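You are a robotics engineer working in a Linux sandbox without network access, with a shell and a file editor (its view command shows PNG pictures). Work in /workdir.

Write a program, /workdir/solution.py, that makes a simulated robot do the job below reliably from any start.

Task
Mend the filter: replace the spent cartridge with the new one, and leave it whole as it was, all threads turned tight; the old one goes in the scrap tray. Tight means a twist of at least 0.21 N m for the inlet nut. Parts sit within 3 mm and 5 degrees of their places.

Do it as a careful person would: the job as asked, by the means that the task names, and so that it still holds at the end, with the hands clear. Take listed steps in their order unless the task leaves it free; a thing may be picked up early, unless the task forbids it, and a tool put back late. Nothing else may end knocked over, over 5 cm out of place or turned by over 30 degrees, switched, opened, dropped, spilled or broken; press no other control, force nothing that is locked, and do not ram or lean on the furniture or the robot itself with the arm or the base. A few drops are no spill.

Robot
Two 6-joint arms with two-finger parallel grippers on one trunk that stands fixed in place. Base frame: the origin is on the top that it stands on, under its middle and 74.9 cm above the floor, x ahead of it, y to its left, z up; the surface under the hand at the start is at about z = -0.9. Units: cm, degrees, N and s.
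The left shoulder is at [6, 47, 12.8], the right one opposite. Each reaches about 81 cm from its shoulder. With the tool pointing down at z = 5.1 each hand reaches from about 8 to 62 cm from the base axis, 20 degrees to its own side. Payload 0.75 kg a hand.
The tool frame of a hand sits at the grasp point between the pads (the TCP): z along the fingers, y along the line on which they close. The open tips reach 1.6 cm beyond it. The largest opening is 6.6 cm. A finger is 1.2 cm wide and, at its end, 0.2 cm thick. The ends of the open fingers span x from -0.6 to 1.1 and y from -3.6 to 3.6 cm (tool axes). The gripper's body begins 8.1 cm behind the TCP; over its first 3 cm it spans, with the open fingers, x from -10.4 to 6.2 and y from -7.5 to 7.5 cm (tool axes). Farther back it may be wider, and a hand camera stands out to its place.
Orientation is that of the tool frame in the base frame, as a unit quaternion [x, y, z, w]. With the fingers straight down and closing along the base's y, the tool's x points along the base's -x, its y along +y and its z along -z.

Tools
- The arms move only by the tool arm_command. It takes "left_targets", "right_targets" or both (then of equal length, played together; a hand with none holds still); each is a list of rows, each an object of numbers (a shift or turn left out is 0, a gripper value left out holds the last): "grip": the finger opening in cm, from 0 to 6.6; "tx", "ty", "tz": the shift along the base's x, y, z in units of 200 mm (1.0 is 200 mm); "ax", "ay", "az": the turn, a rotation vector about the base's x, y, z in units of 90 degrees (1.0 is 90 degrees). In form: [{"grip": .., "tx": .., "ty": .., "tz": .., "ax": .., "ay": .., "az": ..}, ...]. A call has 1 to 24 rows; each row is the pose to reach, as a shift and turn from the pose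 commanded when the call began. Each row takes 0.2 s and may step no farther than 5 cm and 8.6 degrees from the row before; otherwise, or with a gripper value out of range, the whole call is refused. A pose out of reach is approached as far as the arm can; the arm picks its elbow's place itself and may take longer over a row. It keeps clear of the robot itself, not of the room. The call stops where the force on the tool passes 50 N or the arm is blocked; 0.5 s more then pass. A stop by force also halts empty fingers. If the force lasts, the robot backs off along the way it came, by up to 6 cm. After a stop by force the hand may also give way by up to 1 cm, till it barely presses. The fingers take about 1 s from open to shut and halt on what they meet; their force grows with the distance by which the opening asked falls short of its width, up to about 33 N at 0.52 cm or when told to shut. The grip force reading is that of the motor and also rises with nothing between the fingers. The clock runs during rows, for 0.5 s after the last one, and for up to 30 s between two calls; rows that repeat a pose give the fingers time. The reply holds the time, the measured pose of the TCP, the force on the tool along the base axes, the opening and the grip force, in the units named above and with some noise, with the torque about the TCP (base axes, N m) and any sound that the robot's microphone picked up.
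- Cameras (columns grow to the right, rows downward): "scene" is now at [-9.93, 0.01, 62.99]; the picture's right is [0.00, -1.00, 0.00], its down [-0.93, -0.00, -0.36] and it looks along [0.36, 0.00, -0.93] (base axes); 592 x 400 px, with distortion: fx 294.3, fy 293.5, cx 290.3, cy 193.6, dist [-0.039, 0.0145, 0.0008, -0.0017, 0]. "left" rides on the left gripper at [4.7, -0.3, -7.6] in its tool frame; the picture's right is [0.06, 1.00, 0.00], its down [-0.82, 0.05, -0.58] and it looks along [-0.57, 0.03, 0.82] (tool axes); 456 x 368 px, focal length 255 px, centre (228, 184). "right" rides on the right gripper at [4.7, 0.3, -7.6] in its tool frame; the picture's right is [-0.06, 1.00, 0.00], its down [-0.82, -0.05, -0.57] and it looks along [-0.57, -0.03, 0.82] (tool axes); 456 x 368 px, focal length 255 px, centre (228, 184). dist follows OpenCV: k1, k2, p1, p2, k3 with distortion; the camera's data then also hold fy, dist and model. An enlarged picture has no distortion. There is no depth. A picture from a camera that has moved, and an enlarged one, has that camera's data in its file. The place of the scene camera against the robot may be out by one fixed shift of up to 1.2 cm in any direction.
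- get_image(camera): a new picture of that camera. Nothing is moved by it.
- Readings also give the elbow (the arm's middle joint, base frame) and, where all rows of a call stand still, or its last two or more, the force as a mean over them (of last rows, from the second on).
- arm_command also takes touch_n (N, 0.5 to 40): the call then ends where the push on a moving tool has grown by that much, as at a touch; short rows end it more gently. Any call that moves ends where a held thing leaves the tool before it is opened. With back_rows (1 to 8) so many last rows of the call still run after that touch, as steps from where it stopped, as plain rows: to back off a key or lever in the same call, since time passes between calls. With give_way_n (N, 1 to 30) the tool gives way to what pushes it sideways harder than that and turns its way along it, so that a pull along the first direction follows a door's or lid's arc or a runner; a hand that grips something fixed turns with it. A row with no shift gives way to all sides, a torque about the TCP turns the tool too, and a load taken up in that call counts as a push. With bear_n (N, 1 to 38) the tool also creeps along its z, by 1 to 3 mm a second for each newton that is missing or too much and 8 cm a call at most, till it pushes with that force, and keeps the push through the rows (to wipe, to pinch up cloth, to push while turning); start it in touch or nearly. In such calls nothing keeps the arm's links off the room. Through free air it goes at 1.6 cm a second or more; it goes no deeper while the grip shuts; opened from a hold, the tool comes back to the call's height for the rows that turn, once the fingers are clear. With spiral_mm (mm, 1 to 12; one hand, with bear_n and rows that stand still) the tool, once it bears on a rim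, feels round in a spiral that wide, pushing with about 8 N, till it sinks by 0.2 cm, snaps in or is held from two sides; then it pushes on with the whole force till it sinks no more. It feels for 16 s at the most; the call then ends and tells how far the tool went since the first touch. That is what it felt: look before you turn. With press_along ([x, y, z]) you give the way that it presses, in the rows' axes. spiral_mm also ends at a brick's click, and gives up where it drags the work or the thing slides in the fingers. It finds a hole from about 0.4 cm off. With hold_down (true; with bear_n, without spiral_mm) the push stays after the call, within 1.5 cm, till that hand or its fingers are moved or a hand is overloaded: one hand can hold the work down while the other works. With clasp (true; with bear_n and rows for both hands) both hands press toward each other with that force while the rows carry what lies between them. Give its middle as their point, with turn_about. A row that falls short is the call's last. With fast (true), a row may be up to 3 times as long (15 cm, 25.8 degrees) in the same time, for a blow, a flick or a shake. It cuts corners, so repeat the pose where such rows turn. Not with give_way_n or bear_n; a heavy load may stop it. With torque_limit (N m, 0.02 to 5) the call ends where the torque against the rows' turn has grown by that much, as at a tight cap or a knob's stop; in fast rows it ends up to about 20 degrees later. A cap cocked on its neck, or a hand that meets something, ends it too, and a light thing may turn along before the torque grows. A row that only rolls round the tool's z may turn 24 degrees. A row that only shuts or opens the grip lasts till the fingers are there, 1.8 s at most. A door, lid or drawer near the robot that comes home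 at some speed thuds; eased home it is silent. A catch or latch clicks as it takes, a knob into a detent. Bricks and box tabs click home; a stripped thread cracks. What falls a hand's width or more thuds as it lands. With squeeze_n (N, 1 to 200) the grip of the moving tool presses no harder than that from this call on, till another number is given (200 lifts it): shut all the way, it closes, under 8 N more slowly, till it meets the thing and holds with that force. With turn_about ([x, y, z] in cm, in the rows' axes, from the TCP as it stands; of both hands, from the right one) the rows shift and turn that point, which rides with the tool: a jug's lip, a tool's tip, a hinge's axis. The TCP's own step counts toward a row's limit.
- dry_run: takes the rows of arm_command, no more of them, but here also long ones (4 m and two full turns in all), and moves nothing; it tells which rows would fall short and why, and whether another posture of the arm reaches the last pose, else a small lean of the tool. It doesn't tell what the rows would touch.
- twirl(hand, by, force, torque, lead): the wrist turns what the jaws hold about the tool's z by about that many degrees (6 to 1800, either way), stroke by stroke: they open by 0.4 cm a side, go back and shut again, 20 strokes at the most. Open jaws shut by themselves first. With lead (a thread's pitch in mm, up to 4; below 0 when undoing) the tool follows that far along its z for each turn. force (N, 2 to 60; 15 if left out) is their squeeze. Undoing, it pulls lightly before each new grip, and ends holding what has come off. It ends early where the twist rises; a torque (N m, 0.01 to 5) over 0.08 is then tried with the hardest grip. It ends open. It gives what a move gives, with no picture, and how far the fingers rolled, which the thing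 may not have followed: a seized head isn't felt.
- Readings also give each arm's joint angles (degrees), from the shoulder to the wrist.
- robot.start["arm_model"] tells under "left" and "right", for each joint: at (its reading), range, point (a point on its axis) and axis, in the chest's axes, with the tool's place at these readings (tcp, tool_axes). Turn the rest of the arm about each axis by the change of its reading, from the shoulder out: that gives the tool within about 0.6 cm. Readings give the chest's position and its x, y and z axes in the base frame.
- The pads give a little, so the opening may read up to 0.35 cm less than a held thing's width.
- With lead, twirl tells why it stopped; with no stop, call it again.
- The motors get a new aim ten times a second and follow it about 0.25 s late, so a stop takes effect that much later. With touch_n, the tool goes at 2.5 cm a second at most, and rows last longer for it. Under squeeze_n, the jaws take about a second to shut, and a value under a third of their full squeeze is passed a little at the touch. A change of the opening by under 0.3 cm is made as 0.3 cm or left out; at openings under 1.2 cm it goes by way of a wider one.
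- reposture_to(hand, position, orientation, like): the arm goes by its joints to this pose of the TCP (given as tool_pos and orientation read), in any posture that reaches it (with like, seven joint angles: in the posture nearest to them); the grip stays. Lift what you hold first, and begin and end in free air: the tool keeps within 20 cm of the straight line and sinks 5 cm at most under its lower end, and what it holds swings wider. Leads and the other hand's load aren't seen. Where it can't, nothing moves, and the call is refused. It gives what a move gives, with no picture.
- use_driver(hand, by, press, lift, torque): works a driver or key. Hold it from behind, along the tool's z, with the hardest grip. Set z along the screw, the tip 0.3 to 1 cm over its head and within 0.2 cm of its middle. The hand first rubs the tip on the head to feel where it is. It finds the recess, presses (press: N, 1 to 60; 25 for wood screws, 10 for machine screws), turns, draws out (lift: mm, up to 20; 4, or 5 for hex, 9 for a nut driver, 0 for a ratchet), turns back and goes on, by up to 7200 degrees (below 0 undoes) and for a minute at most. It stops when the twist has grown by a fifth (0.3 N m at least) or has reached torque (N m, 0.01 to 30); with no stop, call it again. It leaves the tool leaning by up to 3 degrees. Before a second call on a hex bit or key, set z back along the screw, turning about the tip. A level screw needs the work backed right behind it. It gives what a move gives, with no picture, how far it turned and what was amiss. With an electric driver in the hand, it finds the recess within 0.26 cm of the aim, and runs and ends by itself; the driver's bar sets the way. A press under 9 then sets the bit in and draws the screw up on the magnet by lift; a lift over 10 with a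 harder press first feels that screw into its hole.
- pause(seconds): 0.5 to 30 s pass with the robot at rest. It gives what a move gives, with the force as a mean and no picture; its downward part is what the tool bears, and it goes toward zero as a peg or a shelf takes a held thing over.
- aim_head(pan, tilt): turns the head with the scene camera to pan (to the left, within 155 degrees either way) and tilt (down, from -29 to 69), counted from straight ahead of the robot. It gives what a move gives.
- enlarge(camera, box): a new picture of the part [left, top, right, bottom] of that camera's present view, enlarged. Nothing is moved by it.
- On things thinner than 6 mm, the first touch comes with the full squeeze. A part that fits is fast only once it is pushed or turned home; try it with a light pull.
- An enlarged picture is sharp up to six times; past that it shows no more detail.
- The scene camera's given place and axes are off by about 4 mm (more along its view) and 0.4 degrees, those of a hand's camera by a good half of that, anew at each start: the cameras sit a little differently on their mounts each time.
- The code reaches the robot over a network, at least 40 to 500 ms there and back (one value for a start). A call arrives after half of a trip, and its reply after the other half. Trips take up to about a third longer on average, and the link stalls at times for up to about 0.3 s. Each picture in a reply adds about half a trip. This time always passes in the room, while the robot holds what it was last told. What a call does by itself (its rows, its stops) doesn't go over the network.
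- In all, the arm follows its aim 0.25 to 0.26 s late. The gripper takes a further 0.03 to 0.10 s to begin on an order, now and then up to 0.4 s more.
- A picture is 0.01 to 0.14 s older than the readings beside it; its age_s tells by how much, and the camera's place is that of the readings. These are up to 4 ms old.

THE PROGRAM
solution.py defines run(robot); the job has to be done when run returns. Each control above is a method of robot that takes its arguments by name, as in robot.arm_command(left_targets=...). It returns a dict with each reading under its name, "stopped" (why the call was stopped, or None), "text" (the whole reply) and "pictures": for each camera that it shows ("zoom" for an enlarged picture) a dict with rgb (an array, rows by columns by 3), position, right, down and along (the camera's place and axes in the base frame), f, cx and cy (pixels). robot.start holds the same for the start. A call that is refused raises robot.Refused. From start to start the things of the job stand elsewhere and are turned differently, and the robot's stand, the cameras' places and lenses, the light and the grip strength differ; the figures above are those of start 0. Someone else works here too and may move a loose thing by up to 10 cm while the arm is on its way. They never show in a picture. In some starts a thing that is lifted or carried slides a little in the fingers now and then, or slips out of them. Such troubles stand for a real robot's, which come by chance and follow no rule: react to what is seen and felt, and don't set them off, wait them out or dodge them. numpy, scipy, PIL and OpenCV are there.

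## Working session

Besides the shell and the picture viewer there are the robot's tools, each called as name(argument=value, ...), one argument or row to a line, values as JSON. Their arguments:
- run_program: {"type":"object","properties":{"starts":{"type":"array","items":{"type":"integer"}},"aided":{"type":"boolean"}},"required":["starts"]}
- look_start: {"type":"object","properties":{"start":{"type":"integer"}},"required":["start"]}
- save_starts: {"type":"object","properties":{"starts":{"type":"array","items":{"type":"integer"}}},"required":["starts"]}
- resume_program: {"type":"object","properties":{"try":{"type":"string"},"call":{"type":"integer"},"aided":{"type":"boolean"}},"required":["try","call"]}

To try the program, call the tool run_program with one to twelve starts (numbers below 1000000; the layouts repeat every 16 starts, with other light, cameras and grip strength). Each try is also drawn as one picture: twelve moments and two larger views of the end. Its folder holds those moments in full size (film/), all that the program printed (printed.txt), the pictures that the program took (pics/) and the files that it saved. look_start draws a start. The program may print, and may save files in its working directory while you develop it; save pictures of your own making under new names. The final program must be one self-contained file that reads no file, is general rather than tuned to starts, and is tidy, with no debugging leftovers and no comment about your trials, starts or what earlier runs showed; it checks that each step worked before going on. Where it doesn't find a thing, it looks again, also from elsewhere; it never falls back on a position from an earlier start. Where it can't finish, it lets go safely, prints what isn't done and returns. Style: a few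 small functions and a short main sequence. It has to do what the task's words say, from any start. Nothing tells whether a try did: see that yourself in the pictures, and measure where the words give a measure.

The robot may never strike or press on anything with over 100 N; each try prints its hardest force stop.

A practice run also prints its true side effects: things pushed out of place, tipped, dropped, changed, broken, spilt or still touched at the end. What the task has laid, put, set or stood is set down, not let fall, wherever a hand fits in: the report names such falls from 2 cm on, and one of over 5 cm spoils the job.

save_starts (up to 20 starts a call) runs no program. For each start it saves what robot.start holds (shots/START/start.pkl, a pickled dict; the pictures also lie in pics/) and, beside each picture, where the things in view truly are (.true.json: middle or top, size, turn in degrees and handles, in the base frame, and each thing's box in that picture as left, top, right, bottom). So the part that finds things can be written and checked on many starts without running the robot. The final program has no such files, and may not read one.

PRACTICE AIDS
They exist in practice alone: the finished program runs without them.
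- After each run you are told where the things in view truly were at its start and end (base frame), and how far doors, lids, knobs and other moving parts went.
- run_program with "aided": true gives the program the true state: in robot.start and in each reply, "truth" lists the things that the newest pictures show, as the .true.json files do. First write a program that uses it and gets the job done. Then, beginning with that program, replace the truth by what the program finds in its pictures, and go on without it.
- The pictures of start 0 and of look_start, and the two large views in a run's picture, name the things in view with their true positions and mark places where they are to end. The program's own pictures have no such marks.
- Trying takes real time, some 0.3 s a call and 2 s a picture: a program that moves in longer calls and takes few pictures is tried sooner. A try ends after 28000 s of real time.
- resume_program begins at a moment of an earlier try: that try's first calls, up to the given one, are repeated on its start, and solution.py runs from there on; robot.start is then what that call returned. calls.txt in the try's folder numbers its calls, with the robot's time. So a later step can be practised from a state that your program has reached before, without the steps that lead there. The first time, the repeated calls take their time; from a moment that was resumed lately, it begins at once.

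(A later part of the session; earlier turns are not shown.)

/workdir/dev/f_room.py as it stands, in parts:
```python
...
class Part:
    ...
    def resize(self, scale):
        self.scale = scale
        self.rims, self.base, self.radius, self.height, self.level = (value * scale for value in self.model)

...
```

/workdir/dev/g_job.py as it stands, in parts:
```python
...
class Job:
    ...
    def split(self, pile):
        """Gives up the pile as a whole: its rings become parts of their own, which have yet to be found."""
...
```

run_program(
  starts=[10012,10013,10014,10015,10016,10017,10018,10019,10020,10021,10022,10028],
)

```text
start 10012: the program ran to its end; ended at 1402 s after 802 calls; force stops 0; side effects: none; picture: runs/111_start10012/film.png
truly, at the start (base frame, cm): new cartridge middle [-4.9, -14.2, 0.9], turned 50.0 degrees; filter housing middle [5.1, 9.0, 7.7], turned -93.0 degrees; inlet nut middle [5.1, 9.0, 13.5], turned -93.0 degrees; scrap top [0.4, -25.8, -0.5], turned -93.0 degrees; leaflet middle [24.5, 9.2, 12.8], turned -102.0 degrees; scrap tray middle [0.4, -25.8, 0.8], turned -93.0 degrees
truly, at the end (base frame, cm): filter housing middle [5.1, 9.0, 7.7], turned -94.0 degrees; inlet nut middle [5.1, 9.0, 13.5], turned -75.0 degrees; spent cartridge middle [0.5, -25.7, 1.3], turned -123.0 degrees; scrap top [0.4, -25.7, -0.5], turned -93.0 degrees; leaflet middle [24.5, 9.2, 12.8], turned -102.0 degrees
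The filter is mended.

start 10013: the program ran to its end; ended at 1061 s after 566 calls; force stops 0; side effects: none; picture: runs/111_start10013/film.png
truly, at the start (base frame, cm): new cartridge middle [21.3, -5.0, 1.2], turned -69.0 degrees; filter housing middle [13.2, 5.4, 7.8], turned -102.0 degrees; inlet nut middle [13.2, 5.4, 13.5], turned -5.0 degrees; scrap top [2.9, -28.1, -0.1], turned -102.0 degrees; leaflet middle [45.1, -2.5, 12.3], turned -102.0 degrees; scrap tray middle [2.9, -28.1, 1.2], turned -102.0 degrees
truly, at the end (base frame, cm): filter housing middle [13.3, 5.5, 7.8], turned -67.0 degrees; inlet nut middle [13.2, 5.4, 13.5], turned -19.0 degrees; spent cartridge middle [3.2, -28.4, 1.6], turned -125.0 degrees; scrap top [2.9, -28.1, -0.1], turned -102.0 degrees; scrap tray middle [2.9, -28.1, 1.2], turned -102.0 degrees
The filter is mended.

start 10014: the program ran to its end; ended at 1071 s after 652 calls; force stops 0; side effects: none; picture: runs/111_start10014/film.png
truly, at the start (base frame, cm): new cartridge middle [18.6, 11.9, 1.0], turned 135.0 degrees; filter housing middle [12.1, -9.1, 7.7], turned 102.0 degrees; inlet nut middle [12.1, -9.1, 13.6], turned 7.0 degrees; scrap top [8.0, 25.8, -0.4], turned 102.0 degrees; scrap tray middle [8.0, 25.8, 1.0], turned 102.0 degrees
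truly, at the end (base frame, cm): filter housing middle [12.2, -9.1, 7.7], turned 105.0 degrees; inlet nut middle [12.1, -9.1, 13.5], turned 178.0 degrees; spent cartridge middle [7.7, 25.2, 1.4], turned 57.0 degrees; scrap top [7.9, 25.7, -0.4], turned 102.0 degrees; scrap tray middle [7.9, 25.7, 1.0], turned 102.0 degrees
The filter is mended.

start 10015: the program ran to its end; ended at 1016 s after 594 calls; force stops 0; side effects: none; picture: runs/111_start10015/film.png
truly, at the start (base frame, cm): new cartridge middle [24.9, 11.4, 1.3], turned 72.0 degrees; filter housing middle [14.9, 10.0, 8.0], turned -101.0 degrees; inlet nut middle [14.9, 10.0, 13.7], turned -101.0 degrees; scrap top [5.3, -23.8, -0.1], turned -101.0 degrees; leaflet middle [42.1, -2.1, 12.4], turned -114.0 degrees; scrap tray middle [5.3, -23.8, 1.2], turned -101.0 degrees
truly, at the end (base frame, cm): new cartridge middle [14.9, 10.0, 6.2], turned 67.0 degrees; filter housing middle [14.9, 10.1, 8.0], turned -102.0 degrees; inlet nut middle [14.9, 10.0, 13.7], turned -65.0 degrees; spent cartridge middle [4.5, -23.9, 1.7], turned -73.0 degrees; scrap top [5.3, -23.7, -0.1], turned -101.0 degrees; scrap tray middle [5.3, -23.7, 1.2], turned -101.0 degrees
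The filter is mended.

start 10016: the program ran to its end; ended at 946 s after 585 calls; force stops 0; side effects: none; picture: runs/111_start10016/film.png
truly, at the start (base frame, cm): new cartridge middle [9.6, -3.0, 0.9], turned 155.0 degrees; filter housing middle [9.9, 11.0, 7.5], turned -100.0 degrees; inlet nut middle [9.9, 11.0, 13.3], turned -94.0 degrees; scrap top [1.1, -23.0, -0.5], turned -100.0 degrees
truly, at the end (base frame, cm): filter housing middle [10.0, 11.0, 7.5], turned -100.0 degrees; inlet nut middle [9.9, 11.0, 13.2], turned 55.0 degrees; spent cartridge middle [1.2, -22.8, 1.3], turned -130.0 degrees; scrap top [1.1, -22.8, -0.5], turned -100.0 degrees
The filter is mended.

start 10017: the program ran to its end; ended at 835 s after 529 calls; force stops 0; side effects: none; picture: runs/111_start10017/film.png
truly, at the start (base frame, cm): new cartridge middle [8.6, -9.6, 1.2], turned -152.0 degrees; filter housing middle [17.4, 9.0, 7.8], turned -94.0 degrees; inlet nut middle [17.4, 9.0, 13.7], turned 126.0 degrees; scrap top [12.1, -25.8, -0.2], turned -94.0 degrees; leaflet middle [44.8, 6.5, 13.4], turned -114.0 degrees; scrap tray middle [12.1, -25.8, 1.1], turned -94.0 degrees
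truly, at the end (base frame, cm): filter housing middle [17.3, 9.0, 7.8], turned -99.0 degrees; inlet nut middle [17.4, 9.0, 13.4], turned -160.0 degrees; spent cartridge middle [11.5, -25.6, 1.6], turned -141.0 degrees; scrap top [12.1, -25.8, -0.2], turned -94.0 degrees; scrap tray middle [12.1, -25.8, 1.1], turned -94.0 degrees
The filter is mended.

start 10018: the program ran to its end; ended at 1037 s after 597 calls; force stops 0; side effects: none; picture: runs/111_start10018/film.png
truly, at the start (base frame, cm): new cartridge middle [9.3, -7.4, 1.3], turned -179.0 degrees; filter housing middle [12.4, 10.3, 8.2], turned -90.0 degrees; inlet nut middle [12.4, 10.3, 14.2], turned -90.0 degrees; scrap top [9.2, -24.6, -0.2], turned -90.0 degrees; leaflet middle [33.6, 14.0, 13.4], turned -75.0 degrees; scrap tray middle [9.2, -24.6, 1.2], turned -90.0 degrees
truly, at the end (base frame, cm): filter housing middle [12.3, 10.4, 8.2], turned -80.0 degrees; inlet nut middle [12.4, 10.3, 14.2], turned 143.0 degrees; spent cartridge middle [8.4, -24.5, 1.7], turned 180.0 degrees; scrap top [9.3, -24.6, -0.2], turned -90.0 degrees; leaflet middle [33.6, 14.0, 13.4], turned -75.0 degrees; scrap tray middle [9.3, -24.6, 1.2], turned -90.0 degrees
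The filter is mended.

start 10019: the program ran to its end; ended at 961 s after 562 calls; force stops 0; side effects: none; picture: runs/111_start10019/film.png
truly, at the start (base frame, cm): new cartridge middle [16.7, -8.2, 1.0], turned 142.0 degrees; filter housing middle [14.4, 8.7, 7.7], turned -99.0 degrees; inlet nut middle [14.4, 8.7, 13.5], turned 56.0 degrees; scrap top [5.8, -25.3, -0.5], turned -99.0 degrees; leaflet middle [44.2, 17.1, 11.6], turned -104.0 degrees; scrap tray middle [5.8, -25.3, 0.8], turned -99.0 degrees
truly, at the end (base frame, cm): filter housing middle [14.5, 8.7, 7.7], turned -99.0 degrees; inlet nut middle [14.4, 8.7, 13.4], turned 110.0 degrees; spent cartridge middle [6.2, -25.2, 1.3], turned -135.0 degrees; scrap top [5.8, -25.3, -0.5], turned -99.0 degrees; leaflet middle [44.2, 17.1, 11.6], turned -104.0 degrees; scrap tray middle [5.8, -25.3, 0.8], turned -99.0 degrees
The filter is mended.

start 10020: the program ran to its end; ended at 1057 s after 590 calls; force stops 0; side effects: none; picture: runs/111_start10020/film.png
truly, at the start (base frame, cm): new cartridge middle [8.3, -9.4, 1.8], turned 59.0 degrees; filter housing middle [10.7, 9.0, 8.7], turned -96.0 degrees; inlet nut middle [10.7, 9.0, 14.9], turned -139.0 degrees; scrap top [4.3, -25.5, 0.4], turned -96.0 degrees; leaflet middle [35.3, -0.8, 13.3], turned -84.0 degrees; scrap tray middle [4.3, -25.5, 1.8], turned -96.0 degrees
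truly, at the end (base frame, cm): filter housing middle [10.7, 8.9, 8.7], turned -82.0 degrees; inlet nut middle [10.7, 9.0, 14.6], turned 113.0 degrees; spent cartridge middle [4.3, -25.1, 2.2], turned -131.0 degrees; scrap top [4.3, -25.5, 0.4], turned -96.0 degrees; scrap tray middle [4.3, -25.5, 1.8], turned -96.0 degrees
The filter is mended.

start 10021: the program ran to its end; ended at 1079 s after 639 calls; force stops 0; side effects: none; picture: runs/111_start10021/film.png
truly, at the start (base frame, cm): new cartridge middle [27.8, 7.3, 0.9], turned -83.0 degrees; filter housing middle [19.8, 11.9, 7.6], turned -93.0 degrees; inlet nut middle [19.8, 11.9, 13.7], turned 64.0 degrees; scrap top [15.2, -22.9, -0.6], turned -93.0 degrees; leaflet middle [43.9, -2.3, 11.5], turned -89.0 degrees; scrap tray middle [15.2, -22.9, 0.7], turned -93.0 degrees
truly, at the end (base frame, cm): new cartridge middle [19.8, 11.9, 5.8], turned 5.0 degrees; filter housing middle [19.7, 12.0, 7.6], turned -30.0 degrees; inlet nut middle [19.8, 11.9, 13.5], turned -56.0 degrees; spent cartridge middle [14.2, -23.0, 1.3], turned -142.0 degrees; scrap top [15.2, -22.9, -0.6], turned -93.0 degrees; scrap tray middle [15.2, -22.9, 0.7], turned -93.0 degrees
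The filter is mended.

start 10022: the program ran to its end; ended at 1055 s after 630 calls; force stops 0; side effects: none; picture: runs/111_start10022/film.png
truly, at the start (base frame, cm): new cartridge middle [12.8, -8.5, 1.2], turned -123.0 degrees; filter housing middle [12.6, 12.6, 8.2], turned -100.0 degrees; inlet nut middle [12.6, 12.6, 14.5], turned -37.0 degrees; scrap top [3.7, -21.4, -0.3], turned -100.0 degrees; leaflet middle [39.3, 14.1, 12.4], turned -118.0 degrees
truly, at the end (base frame, cm): filter housing middle [12.5, 12.7, 8.2], turned -101.0 degrees; inlet nut middle [12.6, 12.6, 14.2], turned -56.0 degrees; spent cartridge middle [3.8, -21.0, 1.6], turned -133.0 degrees; scrap top [3.7, -21.4, -0.3], turned -100.0 degrees; leaflet middle [39.3, 14.1, 12.4], turned -118.0 degrees; scrap tray middle [3.7, -21.4, 1.0], turned -100.0 degrees
The filter is mended.

start 10028: the program ran to its end; ended at 1482 s after 867 calls; force stops 0; side effects: none; picture: runs/111_start10028/film.png
truly, at the start (base frame, cm): new cartridge middle [-4.9, -14.2, 0.9], turned 50.0 degrees; filter housing middle [5.1, 9.0, 7.7], turned -93.0 degrees; inlet nut middle [5.1, 9.0, 13.5], turned -93.0 degrees; scrap top [0.4, -25.8, -0.5], turned -93.0 degrees; leaflet middle [24.5, 9.2, 12.8], turned -102.0 degrees; scrap tray middle [0.4, -25.8, 0.8], turned -93.0 degrees
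truly, at the end (base frame, cm): filter housing middle [5.2, 9.0, 7.7], turned -95.0 degrees; inlet nut middle [5.1, 9.0, 13.5], turned -70.0 degrees; spent cartridge middle [0.7, -25.7, 1.3], turned -124.0 degrees; scrap top [0.4, -25.7, -0.5], turned -93.0 degrees; leaflet middle [24.5, 9.2, 12.8], turned -102.0 degrees
The filter is mended.
```

```bash
cd /workdir; cmp solution.py dev/final_v8.py && cmp solution.py runs/111_start10028/solution.py && echo "v8 in place"; grep -n "note(\|open(\|truth\|pickle\|print(" solution.py; for d in runs/110_* runs/111_*; do echo -n "$(basename $d):$(grep -c aim_head $d/calls.txt) "; done; echo; for d in runs/109_*; do echo -n "$(basename $d):$(grep -c aim_head $d/calls.txt)/$(grep -c MISSED $d/notes.txt) "; done
```

```text
v8 in place
1370:                print(f"While letting go, {trouble}.")
1385:        print("The filter is mended.")
1388:        print(f"Stopped, as {trouble}. Not done: {left}.")
110_start10000:12 110_start10001:12 110_start10002:12 110_start10003:12 110_start10004:12 110_start10005:13 110_start10006:12 110_start10007:13 110_start10008:12 110_start10009:12 110_start10010:12 110_start10011:12 111_start10012:13 111_start10013:14 111_start10014:12 111_start10015:14 111_start10016:14 111_start10017:12 111_start10018:12 111_start10019:12 111_start10020:12 111_start10021:15 111_start10022:16 111_start10028:13 
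109_start172:14/1 109_start265:12/0 109_start268:13/0 109_start277:12/0 109_start323:12/0 109_start442:12/0 109_start445:12/0 109_start588:15/1 109_start597:12/0 109_start601:12/0 109_start604:13/0 109_start9004:13/0 
```

```bash
cd /workdir; python3 - <<'E'
import glob,cv2,numpy as np
def sheet(runs,out):
    rows=[]
    for r in runs:
        fs=[f for f in sorted(glob.glob(f'runs/{r}/pics/*_scene.png')) if '/000_' not in f][3:]
        tiles=[]
        for f in fs:
            im=cv2.resize(cv2.imread(f)[100:320,120:420],(270,198),interpolation=cv2.INTER_AREA)
            cv2.putText(im,r[-5:]+' '+f.split('/')[-1][:3],(2,12),0,0.45,(0,255,255),1); tiles.append(im)
        tiles+=[np.zeros_like(tiles[0])]*(14-len(tiles))
        rows+=[np.hstack(tiles[:7]),np.hstack(tiles[7:14])]
    cv2.imwrite(out,np.vstack(rows))
sheet(['111_start10013','111_start10015','111_start10016'],'pics/retry_a.png')
sheet(['111_start10021','111_start10022','110_start10005','110_start10007'],'pics/retry_b.png')
E
```

```text
(no output)
```

View /workdir/pics/retry_a.png

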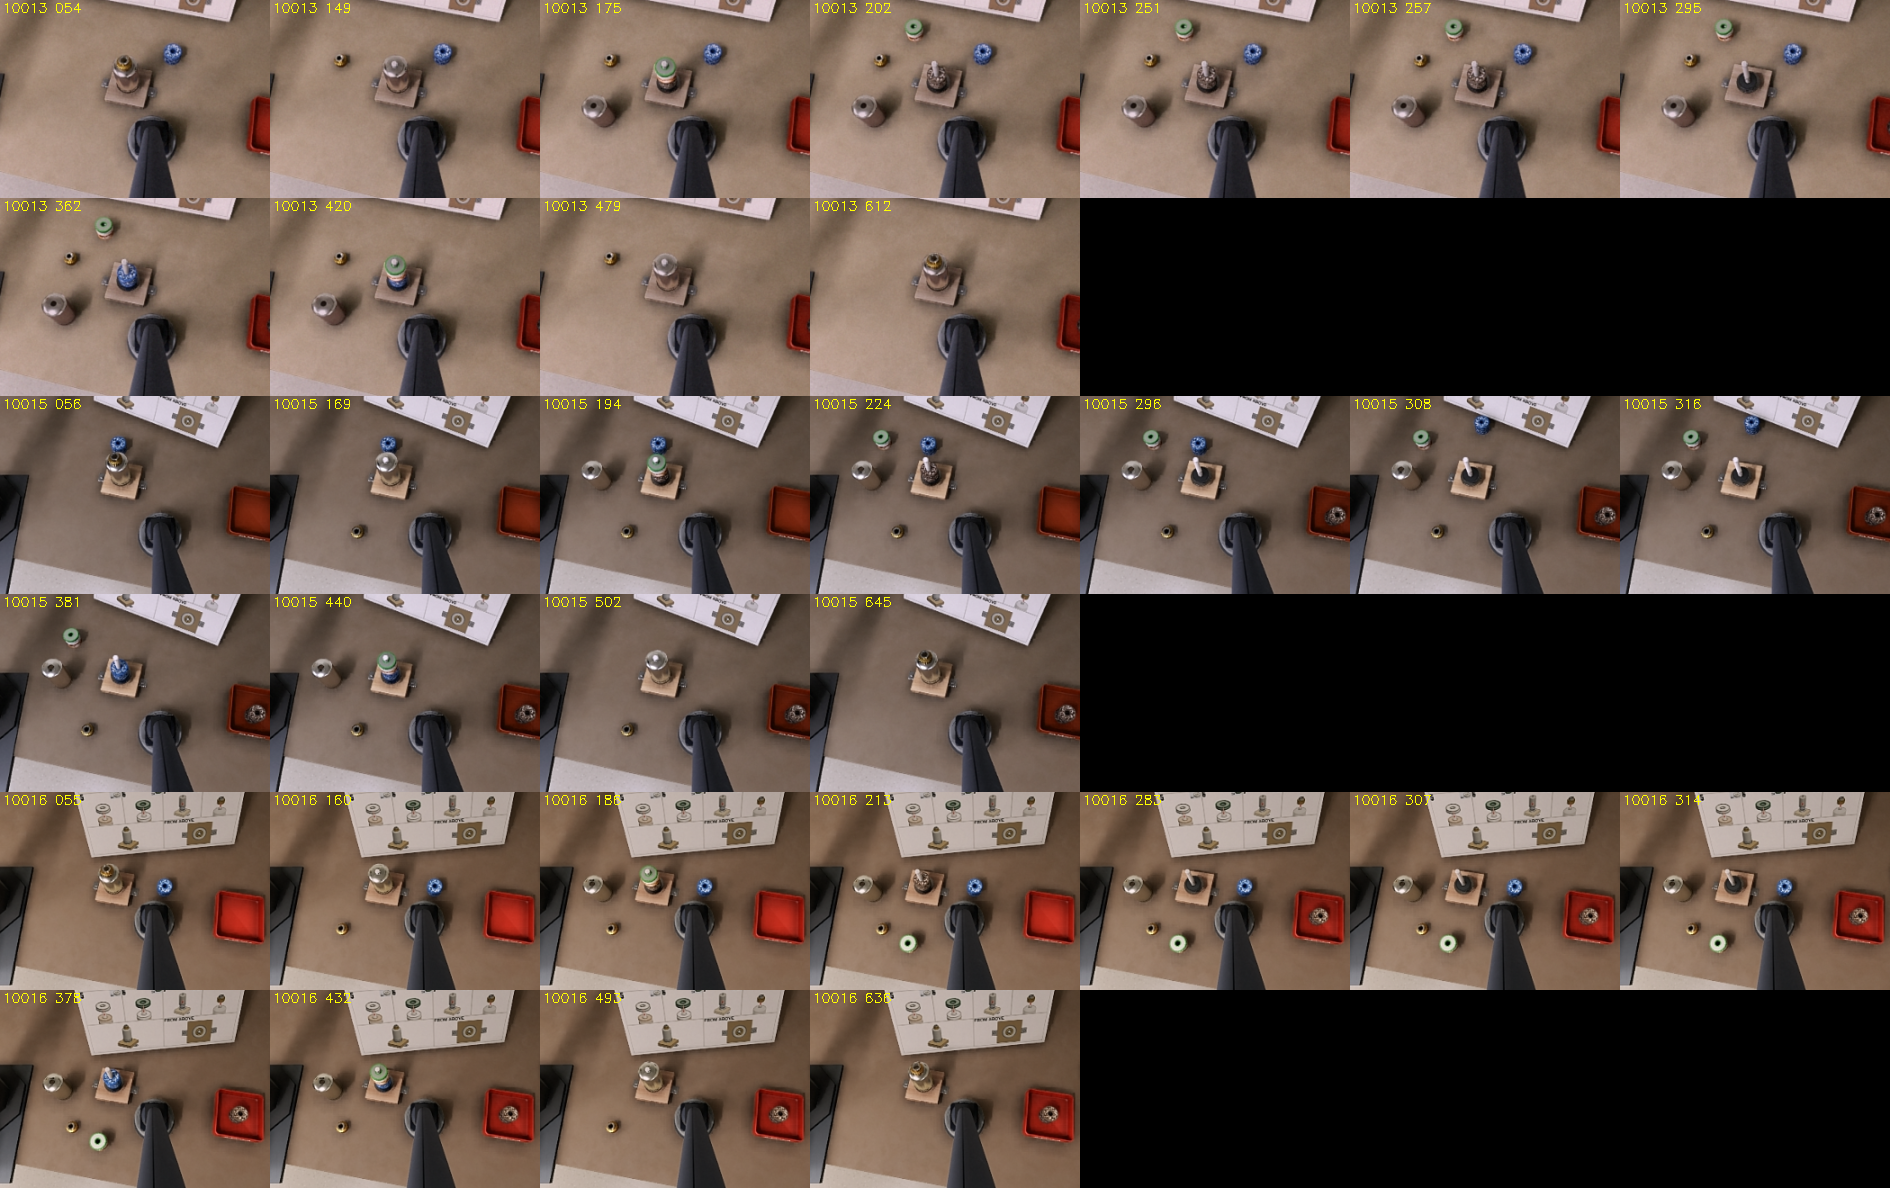

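View /workdir/pics/retry_b.png

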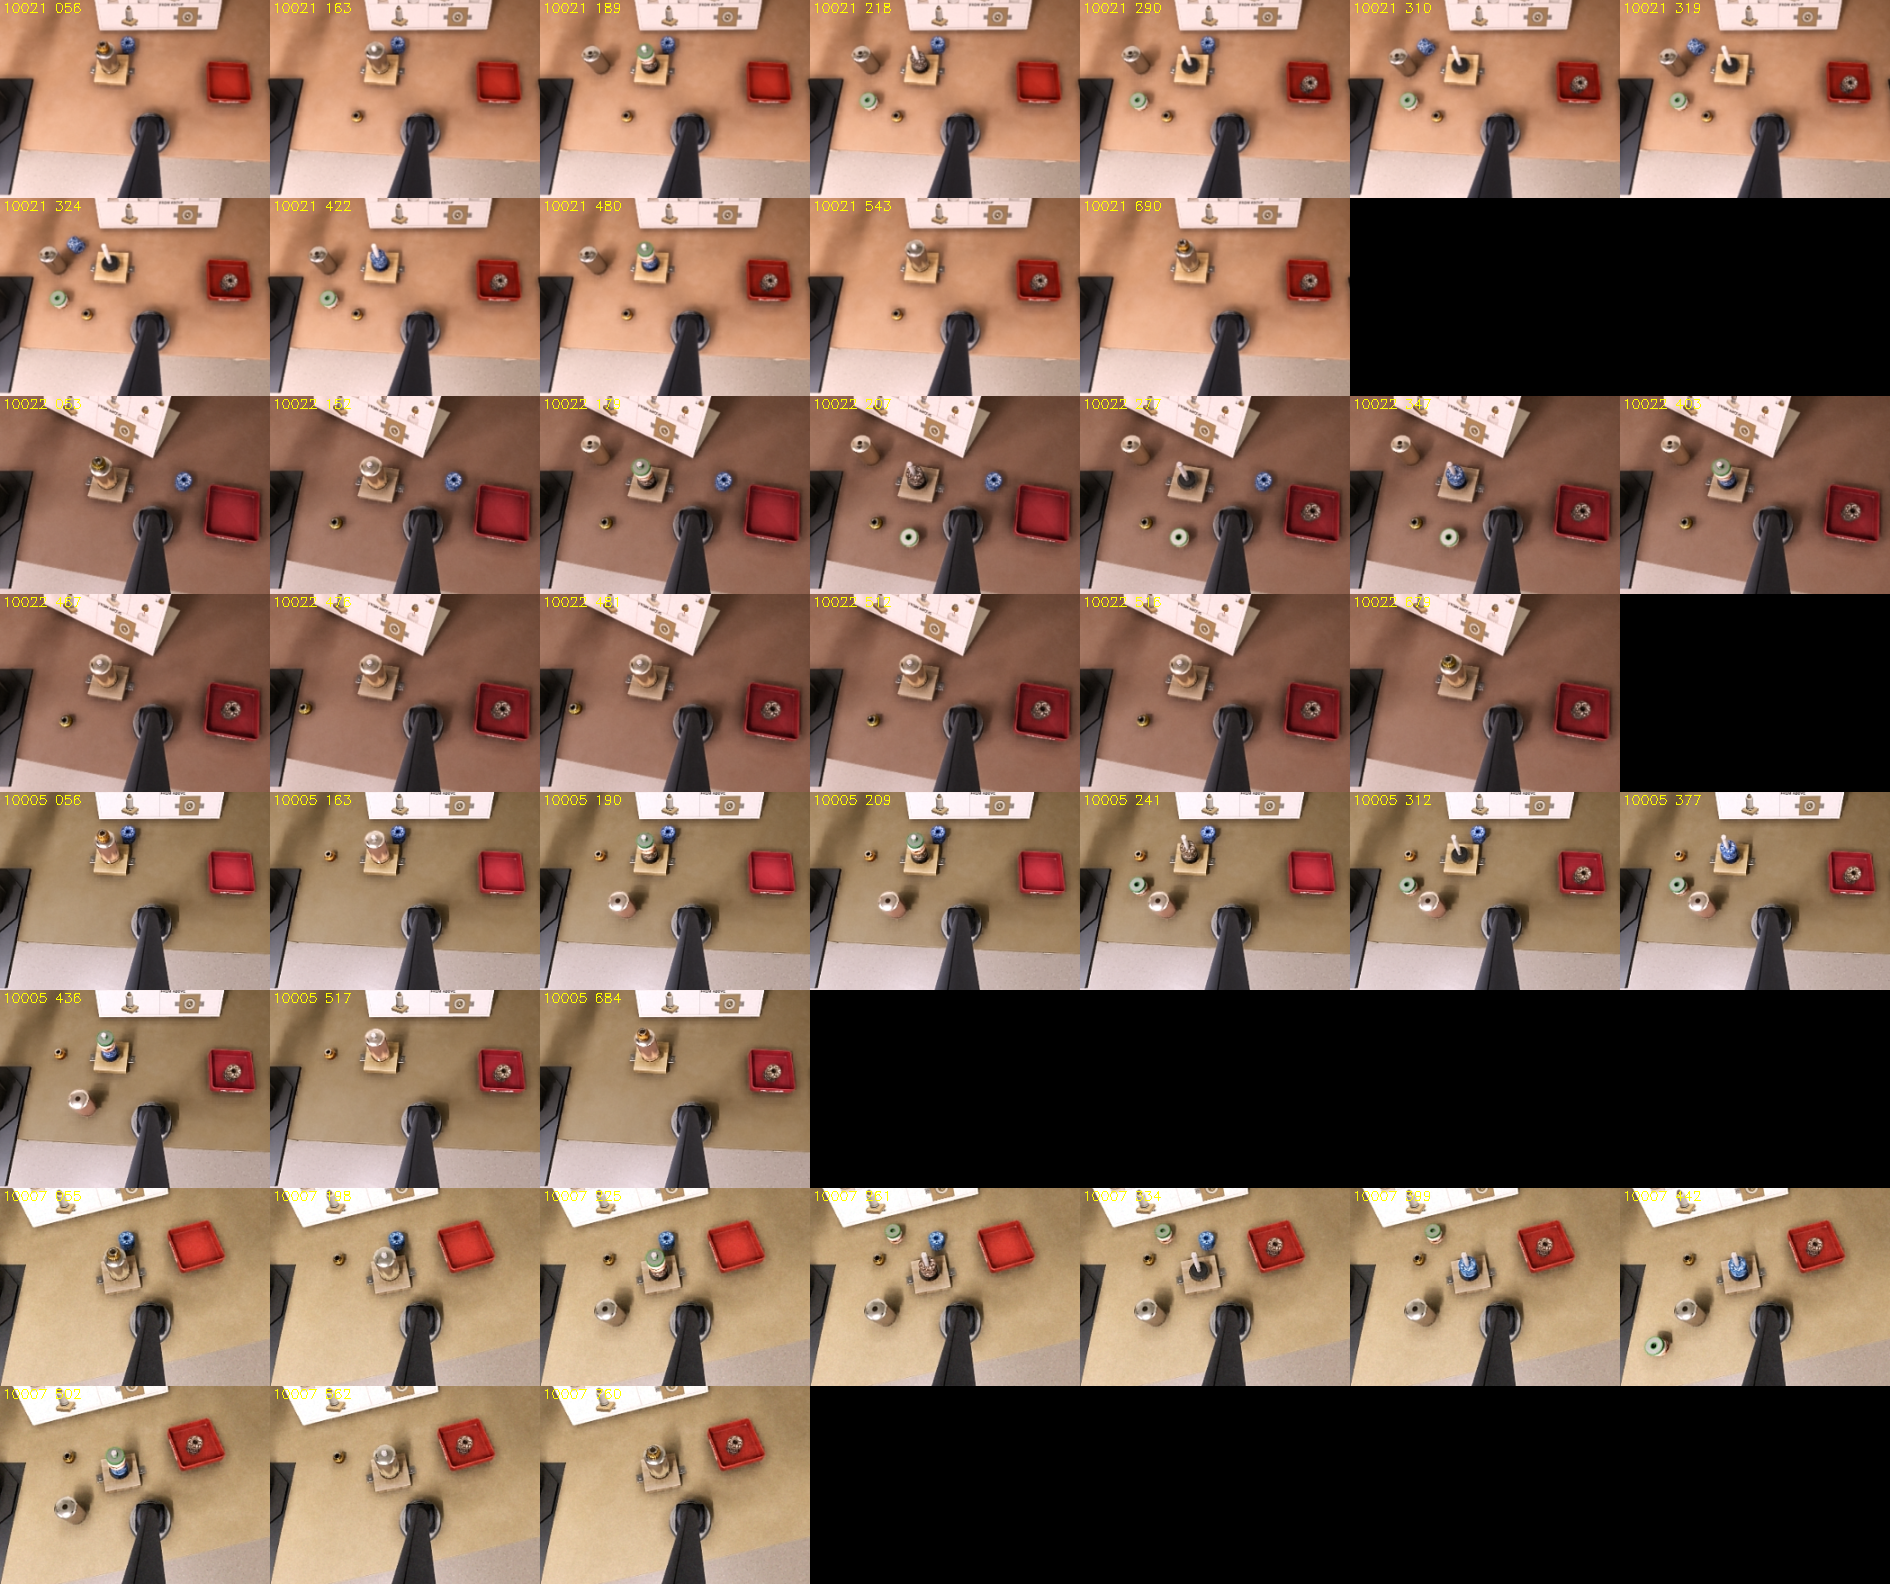

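```bash
cd /workdir && cmp solution.py dev/final_v8.py && echo "same as tested file" && python3 -m py_compile solution.py && echo compiles && wc -l solution.py && grep -nE "open\(|pickle|np\.load|imread|imwrite|truth|\.save\(" solution.py; grep -nE "^(import|from) " solution.py
```

```text
same as tested file
compiles
1389 solution.py
7:from contextlib import suppress
9:import cv2
10:import numpy as np
11:from scipy import ndimage
12:from scipy.optimize import least_squares
13:from scipy.spatial.transform import Rotation
```

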